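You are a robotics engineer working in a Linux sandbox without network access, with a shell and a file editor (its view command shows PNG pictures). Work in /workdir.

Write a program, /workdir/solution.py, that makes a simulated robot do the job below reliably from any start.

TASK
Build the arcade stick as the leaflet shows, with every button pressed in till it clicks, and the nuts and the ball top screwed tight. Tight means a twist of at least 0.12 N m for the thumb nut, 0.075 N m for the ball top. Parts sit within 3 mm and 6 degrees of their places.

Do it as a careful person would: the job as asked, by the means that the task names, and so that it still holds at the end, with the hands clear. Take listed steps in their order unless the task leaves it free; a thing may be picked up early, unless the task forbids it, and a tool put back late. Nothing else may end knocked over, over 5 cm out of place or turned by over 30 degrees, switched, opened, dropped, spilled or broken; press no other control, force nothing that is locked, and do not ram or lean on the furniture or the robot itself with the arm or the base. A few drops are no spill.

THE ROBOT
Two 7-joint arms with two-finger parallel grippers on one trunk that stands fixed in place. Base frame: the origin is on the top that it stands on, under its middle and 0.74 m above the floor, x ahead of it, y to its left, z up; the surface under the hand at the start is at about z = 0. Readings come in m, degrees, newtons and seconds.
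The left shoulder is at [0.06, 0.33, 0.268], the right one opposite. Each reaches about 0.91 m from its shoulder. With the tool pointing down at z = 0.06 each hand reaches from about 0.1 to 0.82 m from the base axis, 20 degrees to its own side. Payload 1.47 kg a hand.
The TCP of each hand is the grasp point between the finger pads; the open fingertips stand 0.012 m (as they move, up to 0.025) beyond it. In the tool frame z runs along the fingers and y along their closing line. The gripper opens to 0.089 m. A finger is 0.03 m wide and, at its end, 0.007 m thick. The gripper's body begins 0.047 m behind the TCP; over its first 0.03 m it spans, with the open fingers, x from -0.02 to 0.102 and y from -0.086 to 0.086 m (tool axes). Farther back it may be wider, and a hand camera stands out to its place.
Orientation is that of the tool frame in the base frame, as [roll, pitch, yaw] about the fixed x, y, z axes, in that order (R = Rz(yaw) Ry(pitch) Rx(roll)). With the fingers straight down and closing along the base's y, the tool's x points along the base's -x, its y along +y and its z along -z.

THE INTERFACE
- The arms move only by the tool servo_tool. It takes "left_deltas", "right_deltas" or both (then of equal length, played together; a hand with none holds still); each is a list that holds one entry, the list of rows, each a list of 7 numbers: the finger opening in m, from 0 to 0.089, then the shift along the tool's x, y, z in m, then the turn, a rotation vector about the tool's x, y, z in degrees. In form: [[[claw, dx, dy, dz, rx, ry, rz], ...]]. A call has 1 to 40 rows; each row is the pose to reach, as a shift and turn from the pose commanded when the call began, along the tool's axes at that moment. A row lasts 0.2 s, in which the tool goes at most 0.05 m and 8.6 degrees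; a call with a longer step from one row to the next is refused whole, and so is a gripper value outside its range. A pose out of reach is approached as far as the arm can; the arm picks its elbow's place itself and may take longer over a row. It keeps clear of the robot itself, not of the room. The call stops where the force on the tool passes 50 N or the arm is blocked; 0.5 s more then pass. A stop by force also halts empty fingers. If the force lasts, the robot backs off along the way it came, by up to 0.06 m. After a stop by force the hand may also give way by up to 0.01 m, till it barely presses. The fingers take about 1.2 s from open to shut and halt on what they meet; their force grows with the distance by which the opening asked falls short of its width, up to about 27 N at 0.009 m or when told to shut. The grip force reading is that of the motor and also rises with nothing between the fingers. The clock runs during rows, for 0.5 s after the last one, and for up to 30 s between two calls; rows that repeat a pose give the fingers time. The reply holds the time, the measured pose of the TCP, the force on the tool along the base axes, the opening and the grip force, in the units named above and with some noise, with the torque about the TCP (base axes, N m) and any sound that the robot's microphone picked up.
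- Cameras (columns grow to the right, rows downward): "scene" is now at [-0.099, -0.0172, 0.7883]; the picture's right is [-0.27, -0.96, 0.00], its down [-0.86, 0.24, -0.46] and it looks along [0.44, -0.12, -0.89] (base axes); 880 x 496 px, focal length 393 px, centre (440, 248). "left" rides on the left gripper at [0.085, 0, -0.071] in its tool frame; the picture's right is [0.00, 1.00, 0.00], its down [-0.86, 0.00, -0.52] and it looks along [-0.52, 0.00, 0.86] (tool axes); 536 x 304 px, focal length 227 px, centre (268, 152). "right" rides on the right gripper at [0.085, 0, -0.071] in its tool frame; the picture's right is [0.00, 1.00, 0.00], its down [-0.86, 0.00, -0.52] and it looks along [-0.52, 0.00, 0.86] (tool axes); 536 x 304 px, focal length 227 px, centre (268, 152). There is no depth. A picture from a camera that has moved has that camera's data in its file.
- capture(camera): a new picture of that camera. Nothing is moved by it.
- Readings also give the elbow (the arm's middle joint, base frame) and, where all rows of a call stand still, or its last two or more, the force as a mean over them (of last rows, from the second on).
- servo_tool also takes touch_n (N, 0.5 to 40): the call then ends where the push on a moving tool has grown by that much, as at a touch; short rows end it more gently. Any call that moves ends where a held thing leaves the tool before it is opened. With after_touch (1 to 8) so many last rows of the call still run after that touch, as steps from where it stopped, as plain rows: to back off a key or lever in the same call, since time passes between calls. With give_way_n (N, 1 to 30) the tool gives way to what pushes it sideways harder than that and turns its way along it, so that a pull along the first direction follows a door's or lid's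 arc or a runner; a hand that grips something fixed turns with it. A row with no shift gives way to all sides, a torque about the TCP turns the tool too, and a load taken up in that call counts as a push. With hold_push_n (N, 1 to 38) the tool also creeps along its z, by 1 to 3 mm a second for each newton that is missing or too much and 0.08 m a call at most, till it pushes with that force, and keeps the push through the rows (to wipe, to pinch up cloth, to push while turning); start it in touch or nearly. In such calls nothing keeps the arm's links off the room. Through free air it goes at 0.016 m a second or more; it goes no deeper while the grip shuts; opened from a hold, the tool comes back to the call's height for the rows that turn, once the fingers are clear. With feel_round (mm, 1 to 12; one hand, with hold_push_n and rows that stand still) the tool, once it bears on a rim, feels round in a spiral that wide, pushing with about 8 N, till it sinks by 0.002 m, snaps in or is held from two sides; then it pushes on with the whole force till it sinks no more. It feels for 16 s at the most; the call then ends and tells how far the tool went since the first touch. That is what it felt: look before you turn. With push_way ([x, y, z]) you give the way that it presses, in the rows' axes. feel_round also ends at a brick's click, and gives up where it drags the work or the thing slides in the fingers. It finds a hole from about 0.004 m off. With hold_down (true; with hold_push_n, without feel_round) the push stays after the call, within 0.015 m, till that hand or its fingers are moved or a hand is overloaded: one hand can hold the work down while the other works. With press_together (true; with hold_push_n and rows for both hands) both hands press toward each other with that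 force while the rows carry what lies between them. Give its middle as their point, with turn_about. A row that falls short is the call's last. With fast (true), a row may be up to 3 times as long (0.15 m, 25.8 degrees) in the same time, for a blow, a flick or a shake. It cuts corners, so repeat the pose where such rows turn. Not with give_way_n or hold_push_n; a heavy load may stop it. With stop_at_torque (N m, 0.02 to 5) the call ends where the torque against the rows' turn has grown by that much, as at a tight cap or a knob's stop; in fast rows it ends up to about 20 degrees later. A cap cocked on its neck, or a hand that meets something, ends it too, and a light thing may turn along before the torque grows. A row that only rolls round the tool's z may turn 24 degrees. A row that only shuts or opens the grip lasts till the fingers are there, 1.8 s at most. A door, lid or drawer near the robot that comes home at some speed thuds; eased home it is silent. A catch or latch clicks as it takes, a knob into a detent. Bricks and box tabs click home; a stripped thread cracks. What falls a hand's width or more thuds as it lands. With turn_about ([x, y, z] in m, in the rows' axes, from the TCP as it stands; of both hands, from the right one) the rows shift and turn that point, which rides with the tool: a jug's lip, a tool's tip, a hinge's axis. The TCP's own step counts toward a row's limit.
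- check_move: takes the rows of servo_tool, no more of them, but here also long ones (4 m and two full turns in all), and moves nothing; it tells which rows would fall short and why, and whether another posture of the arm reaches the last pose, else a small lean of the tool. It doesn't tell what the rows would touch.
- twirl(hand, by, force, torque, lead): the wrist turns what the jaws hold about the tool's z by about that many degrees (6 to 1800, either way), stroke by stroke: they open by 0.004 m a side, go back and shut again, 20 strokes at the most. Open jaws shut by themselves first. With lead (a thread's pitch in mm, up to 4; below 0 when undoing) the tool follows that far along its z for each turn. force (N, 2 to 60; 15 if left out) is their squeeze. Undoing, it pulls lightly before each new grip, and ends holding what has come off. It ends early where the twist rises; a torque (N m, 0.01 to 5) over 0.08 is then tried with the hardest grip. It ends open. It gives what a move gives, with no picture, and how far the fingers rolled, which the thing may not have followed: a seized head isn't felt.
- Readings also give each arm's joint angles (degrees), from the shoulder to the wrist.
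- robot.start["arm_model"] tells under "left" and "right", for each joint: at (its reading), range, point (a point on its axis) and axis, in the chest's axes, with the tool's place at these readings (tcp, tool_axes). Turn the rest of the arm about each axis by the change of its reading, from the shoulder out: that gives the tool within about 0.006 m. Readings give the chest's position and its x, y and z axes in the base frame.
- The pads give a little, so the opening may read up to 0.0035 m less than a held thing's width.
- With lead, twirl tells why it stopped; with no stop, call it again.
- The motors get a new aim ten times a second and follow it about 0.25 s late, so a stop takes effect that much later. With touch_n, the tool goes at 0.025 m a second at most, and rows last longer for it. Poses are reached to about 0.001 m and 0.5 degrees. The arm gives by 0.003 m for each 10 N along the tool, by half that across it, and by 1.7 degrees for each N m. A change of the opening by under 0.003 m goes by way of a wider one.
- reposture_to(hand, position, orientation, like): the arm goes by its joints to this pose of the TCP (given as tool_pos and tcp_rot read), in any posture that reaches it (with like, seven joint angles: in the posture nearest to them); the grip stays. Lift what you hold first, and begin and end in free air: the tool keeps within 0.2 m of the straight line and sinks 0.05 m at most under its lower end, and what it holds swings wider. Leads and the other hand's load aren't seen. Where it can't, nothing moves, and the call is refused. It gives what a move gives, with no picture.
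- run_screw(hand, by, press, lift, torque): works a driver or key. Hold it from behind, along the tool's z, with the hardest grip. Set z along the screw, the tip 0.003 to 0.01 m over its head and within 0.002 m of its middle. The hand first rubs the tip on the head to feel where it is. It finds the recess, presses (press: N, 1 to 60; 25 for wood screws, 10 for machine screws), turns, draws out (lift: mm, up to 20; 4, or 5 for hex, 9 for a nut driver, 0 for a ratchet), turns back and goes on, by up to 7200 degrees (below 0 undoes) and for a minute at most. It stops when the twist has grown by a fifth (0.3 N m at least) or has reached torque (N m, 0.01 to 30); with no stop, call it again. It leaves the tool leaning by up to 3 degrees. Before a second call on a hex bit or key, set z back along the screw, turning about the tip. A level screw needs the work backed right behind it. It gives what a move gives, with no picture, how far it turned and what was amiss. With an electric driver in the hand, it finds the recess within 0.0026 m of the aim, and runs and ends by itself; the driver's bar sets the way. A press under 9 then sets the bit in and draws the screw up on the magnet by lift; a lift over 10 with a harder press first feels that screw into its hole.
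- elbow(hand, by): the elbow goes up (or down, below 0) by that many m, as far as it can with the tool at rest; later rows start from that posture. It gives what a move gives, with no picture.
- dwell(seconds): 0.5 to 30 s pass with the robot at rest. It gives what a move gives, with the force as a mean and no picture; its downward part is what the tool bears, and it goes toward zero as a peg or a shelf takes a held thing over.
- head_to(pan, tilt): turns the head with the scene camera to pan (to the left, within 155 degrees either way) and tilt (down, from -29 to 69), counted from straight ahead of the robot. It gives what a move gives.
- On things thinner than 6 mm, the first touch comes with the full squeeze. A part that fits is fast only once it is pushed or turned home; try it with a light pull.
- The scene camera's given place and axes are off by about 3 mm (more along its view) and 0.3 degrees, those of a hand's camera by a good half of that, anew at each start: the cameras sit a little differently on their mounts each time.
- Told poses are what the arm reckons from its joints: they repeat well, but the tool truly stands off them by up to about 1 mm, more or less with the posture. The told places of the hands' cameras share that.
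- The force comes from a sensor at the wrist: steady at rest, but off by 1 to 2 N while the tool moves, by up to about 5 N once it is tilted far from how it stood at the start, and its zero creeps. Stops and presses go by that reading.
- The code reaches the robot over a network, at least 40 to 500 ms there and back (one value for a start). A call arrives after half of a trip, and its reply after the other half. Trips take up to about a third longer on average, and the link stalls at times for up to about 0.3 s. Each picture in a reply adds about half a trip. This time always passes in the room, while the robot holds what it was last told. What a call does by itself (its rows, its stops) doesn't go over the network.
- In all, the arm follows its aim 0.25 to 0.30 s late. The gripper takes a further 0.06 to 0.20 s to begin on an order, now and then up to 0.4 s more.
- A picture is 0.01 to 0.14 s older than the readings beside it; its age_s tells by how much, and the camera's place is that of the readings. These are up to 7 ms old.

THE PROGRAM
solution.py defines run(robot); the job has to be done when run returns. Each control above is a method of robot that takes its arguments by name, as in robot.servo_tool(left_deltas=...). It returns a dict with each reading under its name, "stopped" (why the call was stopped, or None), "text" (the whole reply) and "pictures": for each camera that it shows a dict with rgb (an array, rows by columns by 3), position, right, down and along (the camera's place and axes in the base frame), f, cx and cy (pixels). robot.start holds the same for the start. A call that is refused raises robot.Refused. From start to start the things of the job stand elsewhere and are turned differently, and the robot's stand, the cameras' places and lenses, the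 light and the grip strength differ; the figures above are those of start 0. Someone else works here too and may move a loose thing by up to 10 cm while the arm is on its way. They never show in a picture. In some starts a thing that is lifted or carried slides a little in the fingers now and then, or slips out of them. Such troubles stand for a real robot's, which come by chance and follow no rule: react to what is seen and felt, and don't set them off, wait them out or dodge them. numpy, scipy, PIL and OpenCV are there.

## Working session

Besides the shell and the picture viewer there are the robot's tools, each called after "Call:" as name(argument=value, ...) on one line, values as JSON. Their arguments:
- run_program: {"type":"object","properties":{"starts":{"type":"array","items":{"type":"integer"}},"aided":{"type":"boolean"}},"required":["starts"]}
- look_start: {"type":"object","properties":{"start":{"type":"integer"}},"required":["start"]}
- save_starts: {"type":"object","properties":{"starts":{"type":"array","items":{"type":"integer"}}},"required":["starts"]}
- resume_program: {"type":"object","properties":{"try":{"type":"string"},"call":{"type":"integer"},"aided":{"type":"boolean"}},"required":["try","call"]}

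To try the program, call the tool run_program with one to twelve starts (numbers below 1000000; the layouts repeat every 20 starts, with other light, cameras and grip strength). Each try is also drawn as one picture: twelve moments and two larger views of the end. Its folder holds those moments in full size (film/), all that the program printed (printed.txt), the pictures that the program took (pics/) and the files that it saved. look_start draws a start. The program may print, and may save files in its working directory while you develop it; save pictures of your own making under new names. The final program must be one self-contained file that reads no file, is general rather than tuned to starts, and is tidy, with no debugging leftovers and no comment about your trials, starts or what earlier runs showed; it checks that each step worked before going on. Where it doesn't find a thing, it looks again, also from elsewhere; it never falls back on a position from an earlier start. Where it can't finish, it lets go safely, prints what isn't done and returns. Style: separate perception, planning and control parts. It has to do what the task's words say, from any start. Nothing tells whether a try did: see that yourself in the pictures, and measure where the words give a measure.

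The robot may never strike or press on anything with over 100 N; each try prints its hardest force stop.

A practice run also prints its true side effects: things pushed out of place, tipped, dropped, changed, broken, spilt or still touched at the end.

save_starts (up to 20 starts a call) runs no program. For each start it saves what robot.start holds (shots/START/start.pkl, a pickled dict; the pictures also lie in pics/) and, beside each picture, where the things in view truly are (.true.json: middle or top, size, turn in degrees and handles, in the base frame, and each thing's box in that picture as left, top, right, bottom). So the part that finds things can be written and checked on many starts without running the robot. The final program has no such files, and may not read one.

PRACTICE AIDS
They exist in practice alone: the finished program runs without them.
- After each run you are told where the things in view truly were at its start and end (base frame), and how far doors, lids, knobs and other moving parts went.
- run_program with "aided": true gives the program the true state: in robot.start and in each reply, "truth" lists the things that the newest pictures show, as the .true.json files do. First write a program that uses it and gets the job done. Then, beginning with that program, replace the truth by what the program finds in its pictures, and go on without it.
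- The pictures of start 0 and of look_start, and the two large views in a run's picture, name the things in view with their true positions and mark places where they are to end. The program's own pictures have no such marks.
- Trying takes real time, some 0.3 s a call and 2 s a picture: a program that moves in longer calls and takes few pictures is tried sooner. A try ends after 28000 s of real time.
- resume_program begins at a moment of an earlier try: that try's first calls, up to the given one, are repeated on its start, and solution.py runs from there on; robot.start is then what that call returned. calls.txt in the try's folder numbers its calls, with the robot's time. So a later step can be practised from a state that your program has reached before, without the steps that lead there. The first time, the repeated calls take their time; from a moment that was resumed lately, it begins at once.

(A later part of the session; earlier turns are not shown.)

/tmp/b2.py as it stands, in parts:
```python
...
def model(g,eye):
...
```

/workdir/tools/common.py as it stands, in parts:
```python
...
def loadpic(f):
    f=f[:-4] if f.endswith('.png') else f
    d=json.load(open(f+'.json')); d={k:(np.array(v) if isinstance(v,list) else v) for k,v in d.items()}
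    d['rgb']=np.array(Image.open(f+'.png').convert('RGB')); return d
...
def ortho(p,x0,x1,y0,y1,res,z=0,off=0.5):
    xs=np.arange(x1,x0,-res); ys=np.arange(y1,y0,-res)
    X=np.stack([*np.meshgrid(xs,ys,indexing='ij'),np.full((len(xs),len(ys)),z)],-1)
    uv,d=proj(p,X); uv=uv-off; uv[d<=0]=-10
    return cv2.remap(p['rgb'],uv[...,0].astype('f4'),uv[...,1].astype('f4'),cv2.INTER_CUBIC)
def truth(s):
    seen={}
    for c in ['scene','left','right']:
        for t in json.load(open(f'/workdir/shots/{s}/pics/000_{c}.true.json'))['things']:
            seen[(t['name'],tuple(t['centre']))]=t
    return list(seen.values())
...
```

```bash
cd /workdir
cat > src/geometry.py <<'EOF'
import itertools
from dataclasses import dataclass, field

import cv2
import numpy as np
from scipy.spatial.transform import Rotation


# ============================================================================
# Geometry
# ============================================================================

MM = 0.001
UP = np.array([0.0, 0.0, 1.0])


def rot_z(deg):
    a = np.radians(np.asarray(deg, float))
    c, s, o, i = np.cos(a), np.sin(a), np.zeros_like(a), np.ones_like(a)
    return np.stack([c, -s, o, s, c, o, o, o, i], -1).reshape(a.shape + (3, 3))


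def rot_y(deg):
    a = np.radians(np.asarray(deg, float))
    c, s, o, i = np.cos(a), np.sin(a), np.zeros_like(a), np.ones_like(a)
    return np.stack([c, o, s, o, i, o, -s, o, c], -1).reshape(a.shape + (3, 3))


def rot_vec(deg):
    return Rotation.from_rotvec(deg, degrees=True).as_matrix()


def turn_of(R):
    return Rotation.from_matrix(R).as_rotvec(degrees=True)


def wrap(deg, period=360.0):
    return (np.asarray(deg) + period / 2) % period - period / 2


def norm(v):
    return np.linalg.norm(v, axis=-1)


def unit(v):
    return v / np.maximum(norm(v), 1e-12)[..., None]


def bearing(v):
    return float(np.degrees(np.arctan2(v[1], v[0])))


class Pose:
    """A rigid frame: place p and axes R. `a @ b` chains frames, `a(x)` maps points."""

    def __init__(self, p=(0.0, 0.0, 0.0), R=None):
        self.p = np.array(p, float)
        self.R = np.eye(3) if R is None else np.array(R, float)

    def __matmul__(self, other):
        return Pose(self(other.p), self.R @ other.R)

    def __call__(self, points):
        return np.asarray(points, float) @ self.R.T + self.p

    def inverse(self):
        return Pose(-self.p @ self.R, self.R.T)

    def shifted(self, by):
        return Pose(self.p + by, self.R)

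    def raised(self, by):
        return self.shifted(by * UP)

    @property
    def yaw(self):
        return bearing(self.R[:, 0])

    @property
    def tilt(self):
        return float(np.degrees(np.arccos(np.clip(self.R[2, 2], -1, 1))))


def upright(p, yaw=0.0):
    return Pose(p, rot_z(yaw))


def tool_down(heading=0.0, pitch=0.0):
    """Tool axes with the fingers down and the camera facing `heading`; `pitch` swings the fingertips that way."""
    return rot_z(heading) @ rot_y(-pitch) @ np.diag([-1.0, 1.0, -1.0])


EOF
cat > src/robot_model.py <<'EOF'
from geometry import *
# ============================================================================
# The robot's build
# ============================================================================

FULL_OPEN = 0.089
FINGER_HALF_WIDTH = 0.015
CAMERA_IN_TOOL = Pose([0.085, 0.0, -0.071], [[0, -0.8567, -0.5158], [1, 0, 0], [0, -0.5158, 0.8567]])


def fingertip(width):
    """How far the fingertips stand beyond the TCP at this opening."""
    return np.sqrt(0.055 ** 2 - (width / 2 - 0.0095) ** 2) - 0.0305


def sphere_chain(a, b, radius):
    """Rows of x, y, z, radius (m) that fill a capsule given in mm."""
    a, b = np.array(a, float), np.array(b, float)
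    steps = np.linspace(0, 1, int(np.ceil(norm(b - a) / radius)) + 1)[:, None]
    return np.c_[a + steps * (b - a), np.full(len(steps), radius)] * MM


def finger_spheres(width):
    half, tip = width / 2 / MM, fingertip(width) / MM
    rows = []
    for side in (1, -1):
        rows += [(x, side * (half + 3.3), tip - z, 3.6) for x in (-12, -4, 4, 12) for z in (3.6, 12)]
        rows += [(x, side * (half + 6), tip - z, 7) for x in (-7, 7) for z in (17, 31)]
        rows += [(0, side * (half + y), tip - z, 14) for y, z in ((8, 46), (22, 59), (34, 68))]
    return np.array(rows) * MM


PALM_SPHERES = np.array([
    (0, -30, -68, 25), (0, 0, -68, 25), (0, 30, -68, 25), (0, -20, -100, 34), (0, 20, -100, 34), (0, 0, -135, 46),
    (0, 0, -170, 50), (-38, 0, -100, 29), (62, 0, -105, 14), (92, 0, -82, 22)]) * MM

LINK_CAPSULES = [
    (0, (0, 0, -240), (0, 0, -20), 48), (0, (0, 0, 0), (0, 70, 0), 52),
    (1, (0, 72, 40), (0, 72, 115), 48), (1, (0, 20, 125), (0, 0, 190), 48),
    (2, (15, 0, 225), (52, 0, 293), 52),
    (3, (0, -20, 0), (0, -72, 0), 54), (3, (-25, -85, 30), (-77, -85, 85), 35), (3, (-77, -50, 98), (-77, 0, 100), 44),
    (3, (-77, 0, 140), (-77, 0, 220), 42),
    (4, (0, -25, -100), (0, -60, -85), 38), (4, (0, -62, -55), (0, -62, 0), 33),
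    (5, (0, -15, 0), (-76, 0, -14), 39), (5, (-40, 0, 30), (-76, 0, 50), 39)]

HEAD_POLE = np.vstack([sphere_chain((0, 0, 10), (0, 0, 30), 62), sphere_chain((0, 0, 105), (58, 0, 105), 30),
                       sphere_chain((0, 0, 130), (-160, 0, 740), 28), sphere_chain((-125, 0, 830), (-125, 0, 831), 100)])


class Kinematics:
    """One arm: its frames for given joint angles, and its postures for a given tool pose."""

    UPPER = np.array([0.0525, 0.0, 0.293])
    FORE = np.array([-0.0775, 0.0, 0.3425])
    HAND = np.array([-0.076, 0.0, 0.247])

    def __init__(self, model, chest):
        self.shoulder = np.array(model['point'][0]) + chest
        odd = np.sign(model['axis'][0][2])
        self.sign = np.array([odd, 1, odd, 1, odd, 1, odd])
        self.low, self.high = np.array(model['range']).T
        chains = [(link, sphere_chain(a, b, r)) for link, a, b, r in LINK_CAPSULES]
        self.links = [np.vstack([c for link, c in chains if link == k]) for k in range(6)]
        self.link_of = np.concatenate([np.full(len(s), k) for k, s in enumerate(self.links)])

    def frames(self, q):
        """Axes and origins of the seven links; the last is the tool."""
        a = np.asarray(q, float) * self.sign
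        axes = [rot_z(a[..., 0])]
        for j in range(1, 7):
            axes.append(axes[-1] @ (rot_y(a[..., j]) if j % 2 else rot_z(a[..., j] + (180 if j == 6 else 0))))
        shoulder = np.broadcast_to(self.shoulder, a.shape[:-1] + (3,))
        elbow = shoulder + axes[2] @ self.UPPER
        wrist = elbow + axes[3] @ self.FORE
        return axes, [shoulder, shoulder, shoulder, elbow, wrist, wrist, wrist + axes[5] @ self.HAND]

    def tool(self, q):
        axes, origins = self.frames(q)
        return Pose(origins[6], axes[6])

    def spheres(self, q, hand):
        """Centres and radii of the spheres round the links, followed by those of `hand` (tool frame)."""
        axes, origins = self.frames(q)
        groups = self.links + [hand]
        centres = [s[:, :3] @ np.swapaxes(R, -1, -2) + o[..., None, :] for s, R, o in zip(groups, axes, origins)]
        return np.concatenate(centres, -2), np.concatenate([s[:, 3] for s in groups])

    def jacobian(self, q):
        axes, origins = self.frames(q)
        spin = np.stack([axes[j][..., 1 if j % 2 else 2] * self.sign[j] for j in range(7)], -2)
        lever = origins[6][..., None, :] - np.stack(origins, -2)
        return np.swapaxes(np.concatenate([np.cross(spin, lever), spin], -1), -1, -2)

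    def follow(self, q, shift, turn=(0, 0, 0), steps=4):
        """Joint angles along a straight tool move, taking the least joint motion as the servo does."""
        twist = np.r_[shift, np.radians(turn)] / steps

        def advance(at):
            J = self.jacobian(at)
            Jt = np.swapaxes(J, -1, -2)
            return np.degrees(Jt @ np.linalg.inv(J @ Jt + 1e-7 * np.eye(6)) @ twist)

        path = [np.array(q, float)]
        for _ in range(steps):
            path.append(path[-1] + advance(path[-1] + advance(path[-1]) / 2))
        return np.stack(path)

    def limit_gap(self, q):
        return np.minimum(q - self.low, self.high - q)

    def postures(self, pose, step=4.0):
        """Joint angles, sampled along the arm's free motion, that put the tool at `pose`."""
        psi = np.radians(np.arange(0, 360, step))[:, None]
        z = pose.R[:, 2]
        x6 = np.cos(psi) * pose.R[:, 0] + np.sin(psi) * pose.R[:, 1]
        span = pose.p - self.HAND[2] * z - self.HAND[0] * x6 - self.shoulder
        upper, fore = norm(self.UPPER), norm(self.FORE)
        with np.errstate(invalid='ignore'):
            bend = np.arccos((norm(span) ** 2 - upper ** 2 - fore ** 2) / (2 * upper * fore))
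            q4 = np.degrees(bend + np.arctan2(*self.UPPER[::2]) - np.arctan2(*self.FORE[::2]))
            local = self.UPPER @ rot_y(q4) + self.FORE
            along, across = span @ z, np.sum(span * x6, 1)
            spread = np.arccos(local[:, 2] / np.hypot(along, across))
        found = []
        for side in (1, -1):
            t = (np.arctan2(across, along) + side * spread)[:, None]
            z4 = np.cos(t) * z + np.sin(t) * x6
            x4 = unit(span - local[:, 2:] * z4) * np.sign(local[:, :1])
            y4, y6 = np.cross(z4, x4), np.cross(z, x6)
            R3 = np.stack([x4, y4, z4], -1) @ rot_y(-q4)
            q5 = np.arctan2(-np.sum(y6 * x4, 1), np.sum(y6 * y4, 1))
            for lean in (1, -1):
                q1 = np.arctan2(lean * R3[:, 1, 2], lean * R3[:, 0, 2])
                q2 = lean * np.arccos(np.clip(R3[:, 2, 2], -1, 1))
                q3 = np.arctan2(lean * R3[:, 2, 1], -lean * R3[:, 2, 0])
                found.append(np.degrees(np.stack([q1, q2, q3, np.radians(q4), q5, -t[:, 0], -psi[:, 0] - np.pi], 1)))
        q = np.concatenate(found)
        q = q[np.isfinite(q).all(1)] * self.sign
        q[:, [0, 2, 4, 5, 6]] = wrap(q[:, [0, 2, 4, 5, 6]])
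        return q[(self.limit_gap(q) > 0).all(1)]


EOF
cat > src/planning.py <<'EOF'
from robot_model import *
# ============================================================================
# Planning
# ============================================================================

@dataclass
class Solid:
    """An upright prism on the table: a rectangle (`half`) grown by `radius`, up to height `top`."""
    centre: np.ndarray
    top: float
    radius: float = 0.0
    half: tuple = (0.0, 0.0)
    yaw: float = 0.0

    def plan_distance(self, points):
        local = np.abs((points[..., :2] - self.centre[:2]) @ rot_z(self.yaw)[:2, :2]) - self.half
        return norm(np.maximum(local, 0)) + np.minimum(local.max(-1), 0) - self.radius

    def distance(self, points):
        side, above = self.plan_distance(points), points[..., 2] - self.top
        return np.hypot(np.maximum(side, 0), np.maximum(above, 0)) + np.minimum(np.maximum(side, above), 0)


@dataclass
class Room:
    """The fixed surroundings: the wall on the right and the leaflets that lean behind the work."""
    wall_y: float
    foot_y: np.ndarray
    foot_x: np.ndarray

    LEAFLET_NORMAL = np.array([-0.81, 0.0, 0.587])
    LEAFLET_HEIGHT = 0.27
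    LEAFLET_DEPTH = 0.2

    def foot(self, y):
        return np.interp(y, self.foot_y, self.foot_x)

    def distance(self, points):
        x, y, z = np.moveaxis(points, -1, 0)
        foot = self.foot(y)
        leaflet = np.maximum((x - foot) * self.LEAFLET_NORMAL[0] + z * self.LEAFLET_NORMAL[2], z - self.LEAFLET_HEIGHT)
        return np.minimum(np.minimum(leaflet, self.foot_x.min() + self.LEAFLET_DEPTH + 0.03 - x), y - self.wall_y)


@dataclass
class Site:
    """A planned visit: the posture at the hover point and the tool poses there and at the work."""
    q: np.ndarray
    hover: Pose
    work: Pose
    cost: float


class Planner:
    """Chooses postures and joint-space routes for one arm that keep clear of the room, the things and the robot."""

    LINK_MARGIN = (0.018, 0.05)
    PALM_MARGIN = (0.004, 0.025)
    FINGER_MARGIN = (0.0005, 0.008)
    TRAVEL_MARGIN = (0.012, 0.03)
    SELF_MARGIN = (0.006, 0.035)
    LINK_FLOOR = 0.09
    CLUTTER_HEIGHT = 0.04
    LIMIT_MARGIN = np.array([8, 8, 8, 3, 8, 8, 10])

    def __init__(self, kin, world):
        self.kin = kin
        self.world = world
        self.random = np.random.default_rng(0)

    def slack(self, q, width, solids, load=None, travelling=False):
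        """Clearance of postures `q`: below 0 is too close, 1 or more is ample."""
        fingers = finger_spheres(width)
        hand = np.vstack([PALM_SPHERES, fingers] + ([] if load is None else [load]))
        centres, radii = self.kin.spheres(q, hand)
        n_links, n_palm = len(self.kin.link_of), len(PALM_SPHERES)
        link_of = np.r_[self.kin.link_of, np.full(len(hand), 6)]
        margin = np.array([self.LINK_MARGIN] * n_links + [self.PALM_MARGIN] * n_palm
                          + [self.FINGER_MARGIN] * (len(hand) - n_palm))
        margin[link_of == 5] = (0.008, 0.03)
        if travelling:
            margin = np.maximum(margin, self.TRAVEL_MARGIN)
        gap = self.world.room.distance(centres)
        floor = np.select([link_of == 0, link_of < 6], [-1.0, self.LINK_FLOOR], self.CLUTTER_HEIGHT if travelling else -0.01)
        gap = np.minimum(gap, centres[..., 2] - floor)
        hand_centres = centres[..., n_links:, :]
        low, high = hand_centres.reshape(-1, 3).min(0), hand_centres.reshape(-1, 3).max(0)
        for solid in solids:
            reach = norm(np.array(solid.half)) + solid.radius + 0.06
            if solid.top > low[2] - 0.06 and norm(solid.centre[:2] - np.clip(solid.centre[:2], low[:2], high[:2])) < reach:
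                gap[..., n_links:] = np.minimum(gap[..., n_links:], solid.distance(hand_centres))
        slack = ((gap - radii - margin[:, 0]) / (margin[:, 1] - margin[:, 0]))[..., link_of > 0].min(-1)

        others = self.world.robot_spheres(apart_from=self.kin)
        gaps = [self._gap(centres[..., link_of > 0, :], radii[link_of > 0], others[:, :3], others[:, 3]) - 0.006]
        for near, far in ((link_of <= 1, link_of >= 4), (link_of == 2, link_of >= 5), (link_of == 3, link_of == 6)):
            gaps.append(self._gap(centres[..., near, :], radii[near], centres[..., far, :], radii[far]))
        own = (np.min(gaps, 0) - self.SELF_MARGIN[0]) / (self.SELF_MARGIN[1] - self.SELF_MARGIN[0])
        return np.minimum(slack, own)

    @staticmethod
    def _gap(a, ra, b, rb):
        a, b = a.astype(np.float32), b.astype(np.float32)
        square = np.sum(a * a, -1)[..., None] + np.sum(b * b, -1)[..., None, :] - 2 * a @ np.swapaxes(b, -1, -2)
        return (np.sqrt(np.maximum(square, 0)) - (ra[:, None] + rb).astype(np.float32)).min((-1, -2))

    def strain(self, q):
        """Penalty for postures near the joint limits, near a singularity or with the elbow swung out."""
        near_limit = np.maximum(1 - self.kin.limit_gap(q) / (3 * self.LIMIT_MARGIN), 0) ** 2
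        J = self.kin.jacobian(q) * np.array([1, 1, 1, 0.25, 0.25, 0.25])[:, None]
        weakest = np.sqrt(np.maximum(np.linalg.eigvalsh(J @ np.swapaxes(J, -1, -2))[..., 0], 0))
        swing = np.abs(self.kin.frames(q)[0][3][..., 2, 1])
        return 4 * near_limit.sum(-1) + 8 * np.maximum(1 - weakest / 0.07, 0) ** 2 + 3 * swing ** 2

    def sites(self, options, now, width, solids, rise, load=None, spin=0.0, keep=24):
        """Ways to work at one of `options` (pose, extra cost), coming straight down from `rise` above it; best first.

        With `spin`, the tool must also be free to roll that many degrees to either side.
        """
        batches = [self.kin.postures(pose) for pose, _ in options]
        q = np.concatenate(batches)
        which = np.concatenate([np.full(len(b), k) for k, b in enumerate(batches)])
        fits = (self.kin.limit_gap(q) > self.LIMIT_MARGIN + spin * np.eye(7)[6]).all(1)
        q, which = q[fits], which[fits]
        if not len(q):
            return []
        cost = self.strain(q) + np.array([extra for _, extra in options])[which]
        if now is not None:
            cost += np.abs(q - now)[:, :6].max(1) / 50 + np.abs(q - now)[:, 6] / 150
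        slack = self.slack(q, width, solids)
        best = np.argsort(np.where(slack > 0, cost + self._crowding(slack), np.inf))[:keep]
        best = best[slack[best] > 0]
        if not len(best):
            return []
        q, which, cost = q[best], which[best], cost[best]
        path = self.kin.follow(q, rise * UP, steps=5)
        checked = [path]
        if spin:
            checked += [self.kin.follow(q, np.zeros(3), way * spin * UP, steps=int(spin / 15) + 1) for way in (1, -1)]
        checked = np.concatenate(checked)
        slack = np.minimum(self.slack(checked, width, solids).min(0), self.slack(path[-1], width, solids, load, True) + 0.01)
        fits = (self.kin.limit_gap(checked) > self.LIMIT_MARGIN / 2).all((0, 2))
        cost = cost + self._crowding(slack) + self.strain(path[-1]) / 2
        sites = []
        for k in np.argsort(cost):
            work = options[which[k]][0]
            if fits[k] and slack[k] > 0 and norm(self.kin.tool(path[-1, k]).p - work.p - rise * UP) < 0.004:
                sites.append(Site(path[-1, k], work.raised(rise), work, float(cost[k])))
        return sites

    @staticmethod
    def _crowding(slack):
        return 8 * np.maximum(1 - slack, 0) ** 2

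    def route(self, start, goal, width, solids, load=None):
        """Postures to pass through on the way from `start` to `goal`, or None."""
        def slack(q):
            return self.slack(q, width, solids, load, travelling=True)

        ends = np.array([start, goal])
        allowed = np.minimum(slack(ends) - 0.05, 0)

        def clear(a, b):
            line = np.linspace(a, b, int(np.abs(b - a).max() / 2.5) + 2)
            near_end = np.abs(line[:, None] - ends).max(-1) < 25
            need = np.where(near_end, allowed, 0).min(1)
            coarse = slice(len(line) // 8, None, len(line) // 4 + 1)
            return (slack(line[coarse]) >= need[coarse]).all() and (slack(line) >= need).all()

        if clear(start, goal):
            return self._split([start, goal])
        lifted = [self.kin.follow(ends, h * UP)[-1] for h in (0.06, 0.14)]
        middle = [(pair[0] + pair[1]) / 2 for pair in lifted]
        for spread in (12, 30, 60):
            blend = self.random.random((150, 1))
            vias = lifted[0][0] * blend + lifted[0][1] * (1 - blend) + self.random.normal(0, spread, (150, 7))
            vias = np.vstack(middle + lifted + [vias])
            vias = vias[(self.kin.limit_gap(vias) > self.LIMIT_MARGIN / 2).all(1)]
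            vias = vias[slack(vias) > 0.3]
            length = norm(vias - start) + norm(vias - goal) + 150 * (1 + self.kin.frames(vias)[0][6][:, 2, 2])
            vias = vias[np.argsort(length)[:30]]
            from_start, to_goal = [], []
            for via in vias:
                first, second = clear(start, via), clear(via, goal)
                if first and second:
                    return self._split([start, via, goal])
                from_start += [via] * first
                to_goal += [via] * second
            for a, b in sorted(itertools.product(from_start, to_goal), key=lambda ab: norm(ab[0] - ab[1]))[:40]:
                if clear(a, b):
                    return self._split([start, a, b, goal])
        return None

    def _split(self, postures):
        """Cuts legs on which the tool would stray from its straight line, since the robot refuses those."""
        result = []
        for a, b in zip(postures, postures[1:]):
            track = self.kin.frames(np.linspace(a, b, 15))[1][6]
            strays = norm(track - np.linspace(track[0], track[-1], 15)).max() > 0.14
            sinks = track[:, 2].min() < min(track[0, 2], track[-1, 2]) - 0.03
            result += self._split([a, (a + b) / 2, b]) if strays or sinks else [b]
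        return result


EOF
cat > /tmp/f.py <<'EOF'
import sys,time; sys.path.insert(0,'/workdir/src'); sys.path.insert(0,'/workdir/tools')
from common import *
from planning import *
np.set_printoptions(precision=3,suppress=True,linewidth=170)
M=pickle.load(open('shots/0/start.pkl','rb'))['arm_model']
KS={s:Kinematics(M[s],np.array([0,0,.268])) for s in M}
K=KS['right']
print(K.follow(np.array([24,18,12,128,-6,35,114.]),0.08*UP)[-1], [23,8,13,125,-3,47,111])
print(K.follow(np.array([38,-15,3,137,1,58,40.]),np.zeros(3),-90*UP)[-1],[26,-15,14,137,4,58,127])
print(K.follow(np.array([33,-12,24,146,7,45,142.]),-0.058*UP)[-1],[32,-3,26,150,3,33,145])
# wall from ortho
ims=[]
for s in range(20):
    p=loadpic(f'shots/{s}/pics/000_scene'); im=ortho(p,-0.085,-0.03,-0.9,-0.42,0.002).astype('f4').mean(2)
    pr=np.median(im,0); d=(pr[4:]-pr[:-4])/(pr[4:]+pr[:-4]+5); d[(pr[4:]<5)|(pr[:-4]<5)]=0
    print(s,round(-0.42-0.002*(d.argmax()+2),3),round(d.max(),2),round(min(t['centre'][1] for t in truth(s)),3),end=' | ')
EOF
python3 /tmp/f.py
```

```text
[ 22.988   8.329  13.356 125.143  -2.264  47.252 111.382] [23, 8, 13, 125, -3, 47, 111]
[ 27.255 -15.466  13.187 137.055   4.134  58.015 127.424] [26, -15, 14, 137, 4, 58, 127]
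[ 31.994  -2.869  25.245 149.201   2.419  33.211 145.598] [32, -3, 26, 150, 3, 33, 145]
0 -0.498 0.12 -0.449 | 1 -0.594 0.14 -0.525 | 2 -0.794 0.18 -0.725 | 3 -0.79 0.13 -0.749 | 4 -0.532 0.24 -0.647 | 5 -0.536 0.24 -0.656 | 6 -0.788 0.13 -0.739 | 7 -0.598 0.16 -0.514 | 8 -0.586 0.13 -0.552 | 9 -0.796 0.12 -0.723 | 10 -0.784 0.15 -0.751 | 11 -0.788 0.14 -0.706 | 12 -0.542 0.13 -0.472 | 13 -0.688 0.11 -0.617 | 14 -0.49 0.12 -0.415 | 15 -0.79 0.18 -0.75 | 16 -0.7 0.13 -0.662 | 17 -0.586 0.1 -0.532 | 18 -0.69 0.11 -0.639 | 19 -0.496 0.13 -0.446 | 
```

```bash
cd /workdir; cat > tools/layouts.py <<'EOF'
WALL=[-.49,-.59,-.79,-.79,-.69,-.69,-.79,-.59,-.59,-.79,-.79,-.79,-.54,-.69,-.49,-.79,-.69,-.59,-.69,-.49]
EOF
cat > /tmp/f.py <<'EOF'
import sys,time; sys.path.insert(0,'/workdir/src'); sys.path.insert(0,'/workdir/tools')
from common import *
from planning import *
from layouts import *
np.set_printoptions(precision=3,suppress=True,linewidth=170)
M=pickle.load(open('shots/0/start.pkl','rb'))['arm_model']
KS={s:Kinematics(M[s],np.array([0,0,.268])) for s in M}
PARK={'left':np.array([-25,-30,0,125,0,85,0.]),'right':np.array([-5,-15,0,110,0,85,0.])}
class W:
    def robot_spheres(s,apart_from):
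        o='left' if apart_from is KS['right'] else 'right'
        c,r=KS[o].spheres(PARK[o],PALM_SPHERES); return np.vstack([HEAD_POLE,np.c_[c,r]])
G={'thumb nut':(.02,.006),'orange button':(.033,.012),'teal button':(.033,.012),'white button':(.027,.012),'shaft sleeve':(.014,.02),'dust washer':(.038,.006),'ball top':(.035,.005),'lever unit':(.052,.025),'encoder board':(.04,.002)}
for s in range(20):
    w=W(); T=[t for t in truth(s) if 'leaflet' not in t['name'] and 'stand' not in t['name']]
    w.room=Room(WALL[s],np.array([-1,1]),np.full(2,max(0.52,max(t['centre'][0] for t in T)+0.03)))
    case=upright([0.265,WALL[s]+0.41,0],-90)
    S=[Solid(np.array(t['centre']),t['foot_top_z'][1],*((0,(t['size'][0]/2,t['size'][1]/2),t['yaw']) if t['name'] in('lever unit','control panel','encoder board') else (t['size'][0]/2,))) for t in T]
    box=Solid(case.p,0.051,0,(0.11,0.075),-90)
    out=[]; t0=time.time()
    def tr(name,opts,wd,sol,rise,**kw):
        r=[]
        for side in ('right','left'):
            P=Planner(KS[side],w); z=P.sites(opts,None,wd,sol,rise,**kw)
            r.append(round(z[0].cost,1) if z else None)
            if side=='right' and z and z[0].cost<6: return
            if side=='right': q=z[0].q.round() if z else ''
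        out.append(f'   {name} {r} {q}')
    for t,so in zip(T,S):
        if t['name'] not in G: continue
        wd,zt=G[t['name']]; heads=np.arange(0,360,15) if t['name'] not in('lever unit','encoder board') else t['yaw']+np.arange(0,360,90 if 'lever' in t['name'] else 180)
        tr(f"{t['name']} {t['centre'][:2]}",[(Pose([*t['centre'][:2],zt+fingertip(wd)],tool_down(h)),0) for h in heads],wd+0.012,[x for x in S if x is not so]+[box],0.07)
    for u,v in ((98,63),(98,-63),(-98,63),(-98,-63)):
        tr(f'stud {u},{v}',[(Pose(case([u*MM,v*MM,0.057+.024]),tool_down(h)),0) for h in np.arange(0,360,15)],0.028,[box],0.06,spin=90)
    for u,v in ((2,-36),(78,-32),(40,-28),(-58,-6)):
        tr(f'hole {u},{v}',[(Pose(case([u*MM,v*MM,0.057+.024]),tool_down(h)),0) for h in np.arange(0,360,15)],0.04,[box],0.06)
    t=[t for t in T if t['name']=='control panel'][0]
    for nm,P in (('panel pick',upright([*t['centre'][:2],0.01],t['yaw'])),('panel place',case.raised(0.047))):
        R=tool_down(P.yaw+6.6,-42); tr(nm,[(Pose(P([-.003,.008,0])-R@[-.015,0,.02],R),0)],0.068,[],0.08)
    print(s,WALL[s],round(time.time()-t0,1)); print('\n'.join(out))
EOF
python3 /tmp/f.py
```

```text
0 -0.49 3.7
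   thumb nut [0.072, -0.153] [6.2, None] [ 170.   65. -116.  165. -121.  -73.   20.]
   thumb nut [0.447, -0.38] [None, None] 
   orange button [0.283, -0.449] [None, None] 
   hole 2,-36 [7.7, 0.3] [ 38. -28.  18. 157.  11.  50.  47.]
1 -0.59 3.3
   orange button [0.45, -0.522] [None, None] 
   teal button [0.324, -0.525] [None, None] 
   stud 98,-63 [None, 4.3] 
2 -0.79 3.2
   thumb nut [0.409, -0.725] [None, None] 
   orange button [0.323, -0.719] [None, None] 
   orange button [0.202, -0.723] [None, None] 
   white button [0.155, -0.272] [7.2, None] [ 82. -40. -30. 169. 155. -50.  90.]
   stud -98,-63 [7.1, 4.3] [ 77. -39. -37. 160. 153. -56. -73.]
3 -0.79 3.4
   teal button [0.212, -0.749] [None, None] 
   stud -98,-63 [7.1, 4.3] [ 77. -39. -37. 160. 153. -56. -73.]
4 -0.69 3.5
   orange button [0.343, -0.647] [None, None] 
   stud 98,-63 [7.1, None] [ 103.   39. -143.  160. -153.  -56.   73.]
5 -0.69 3.4
   orange button [0.288, -0.656] [None, None] 
   stud 98,-63 [7.1, None] [ 103.   39. -143.  160. -153.  -56.   73.]
6 -0.79 3.5
   white button [0.226, -0.739] [None, None] 
   stud -98,-63 [7.1, 4.3] [ 77. -39. -37. 160. 153. -56. -73.]
7 -0.59 3.7
   orange button [0.09, -0.221] [6.4, None] [125. -40. -30. 169. 155. -49.  -2.]
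   stud 98,-63 [None, 4.3] 
8 -0.59 3.2
   white button [0.307, -0.552] [None, None] 
   stud 98,-63 [None, 4.3] 
9 -0.79 3.2
   encoder board [0.461, -0.346] [None, None] 
   white button [0.41, -0.723] [None, None] 
   stud -98,-63 [7.1, 4.3] [ 77. -39. -37. 160. 153. -56. -73.]
10 -0.79 3.2
   teal button [0.399, -0.751] [None, None] 
   stud -98,-63 [7.1, 4.3] [ 77. -39. -37. 160. 153. -56. -73.]
11 -0.79 3.4
   stud -98,-63 [7.1, 4.3] [ 77. -39. -37. 160. 153. -56. -73.]
12 -0.54 3.4
   teal button [0.376, -0.472] [None, None] 
   hole 2,-36 [6.6, 0.3] [ 42. -37.   8. 164.   6.  53. -60.]
13 -0.69 3.4
   stud 98,-63 [7.1, None] [ 103.   39. -143.  160. -153.  -56.   73.]
14 -0.49 3.6
   teal button [0.373, -0.415] [9.0, None] [-80. -38.  67. 153.  44.  53. -79.]
   hole 2,-36 [7.7, 0.3] [ 38. -28.  18. 157.  11.  50.  47.]
15 -0.79 3.0
   shaft sleeve [0.155, -0.317] [None, None] 
   orange button [0.223, -0.728] [None, None] 
   teal button [0.446, -0.75] [None, None] 
   stud -98,-63 [7.1, 4.3] [ 77. -39. -37. 160. 153. -56. -73.]
16 -0.69 3.3
   encoder board [0.417, -0.174] [None, None] 
   orange button [0.242, -0.622] [None, None] 
   teal button [0.328, -0.662] [None, None] 
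   teal button [0.432, -0.629] [None, None] 
   stud 98,-63 [7.1, None] [ 103.   39. -143.  160. -153.  -56.   73.]
17 -0.59 3.4
   encoder board [0.5, -0.068] [None, None] 
   teal button [0.331, -0.532] [None, None] 
   stud 98,-63 [None, 4.3] 
18 -0.69 3.4
   teal button [0.04, -0.639] [None, None] 
   white button [0.255, -0.629] [None, None] 
   stud 98,-63 [7.1, None] [ 103.   39. -143.  160. -153.  -56.   73.]
19 -0.49 3.7
   thumb nut [0.416, -0.446] [None, None] 
   orange button [0.103, -0.069] [None, None] 
   white button [0.141, -0.284] [None, None] 
   hole 2,-36 [7.7, 0.3] [ 38. -28.  18. 157.  11.  50.  47.]
```

```bash
cd /workdir && ls && ls src tools runs && wc -l src/* tools/*.py
```

```text
pics
runs
shots
solution.py
src
start0
tools
view
runs:
002_start1
003_start0
004_start4
005_start0
006_start0
007_start0
008_start14
008_start3
008_start5
008_start7

src:
__pycache__
geometry.py
kin.py
planning.py
robot_model.py

tools:
__pycache__
bundle.py
common.py
dev.py
layouts.py
mont.py
overlay_arm.py
      0 src/__pycache__
     92 src/geometry.py
     84 src/kin.py
    204 src/planning.py
    142 src/robot_model.py
     69 tools/bundle.py
     42 tools/common.py
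     63 tools/dev.py
      1 tools/layouts.py
     19 tools/mont.py
     29 tools/overlay_arm.py
    745 totalwc: src/__pycache__: Is a directory
```

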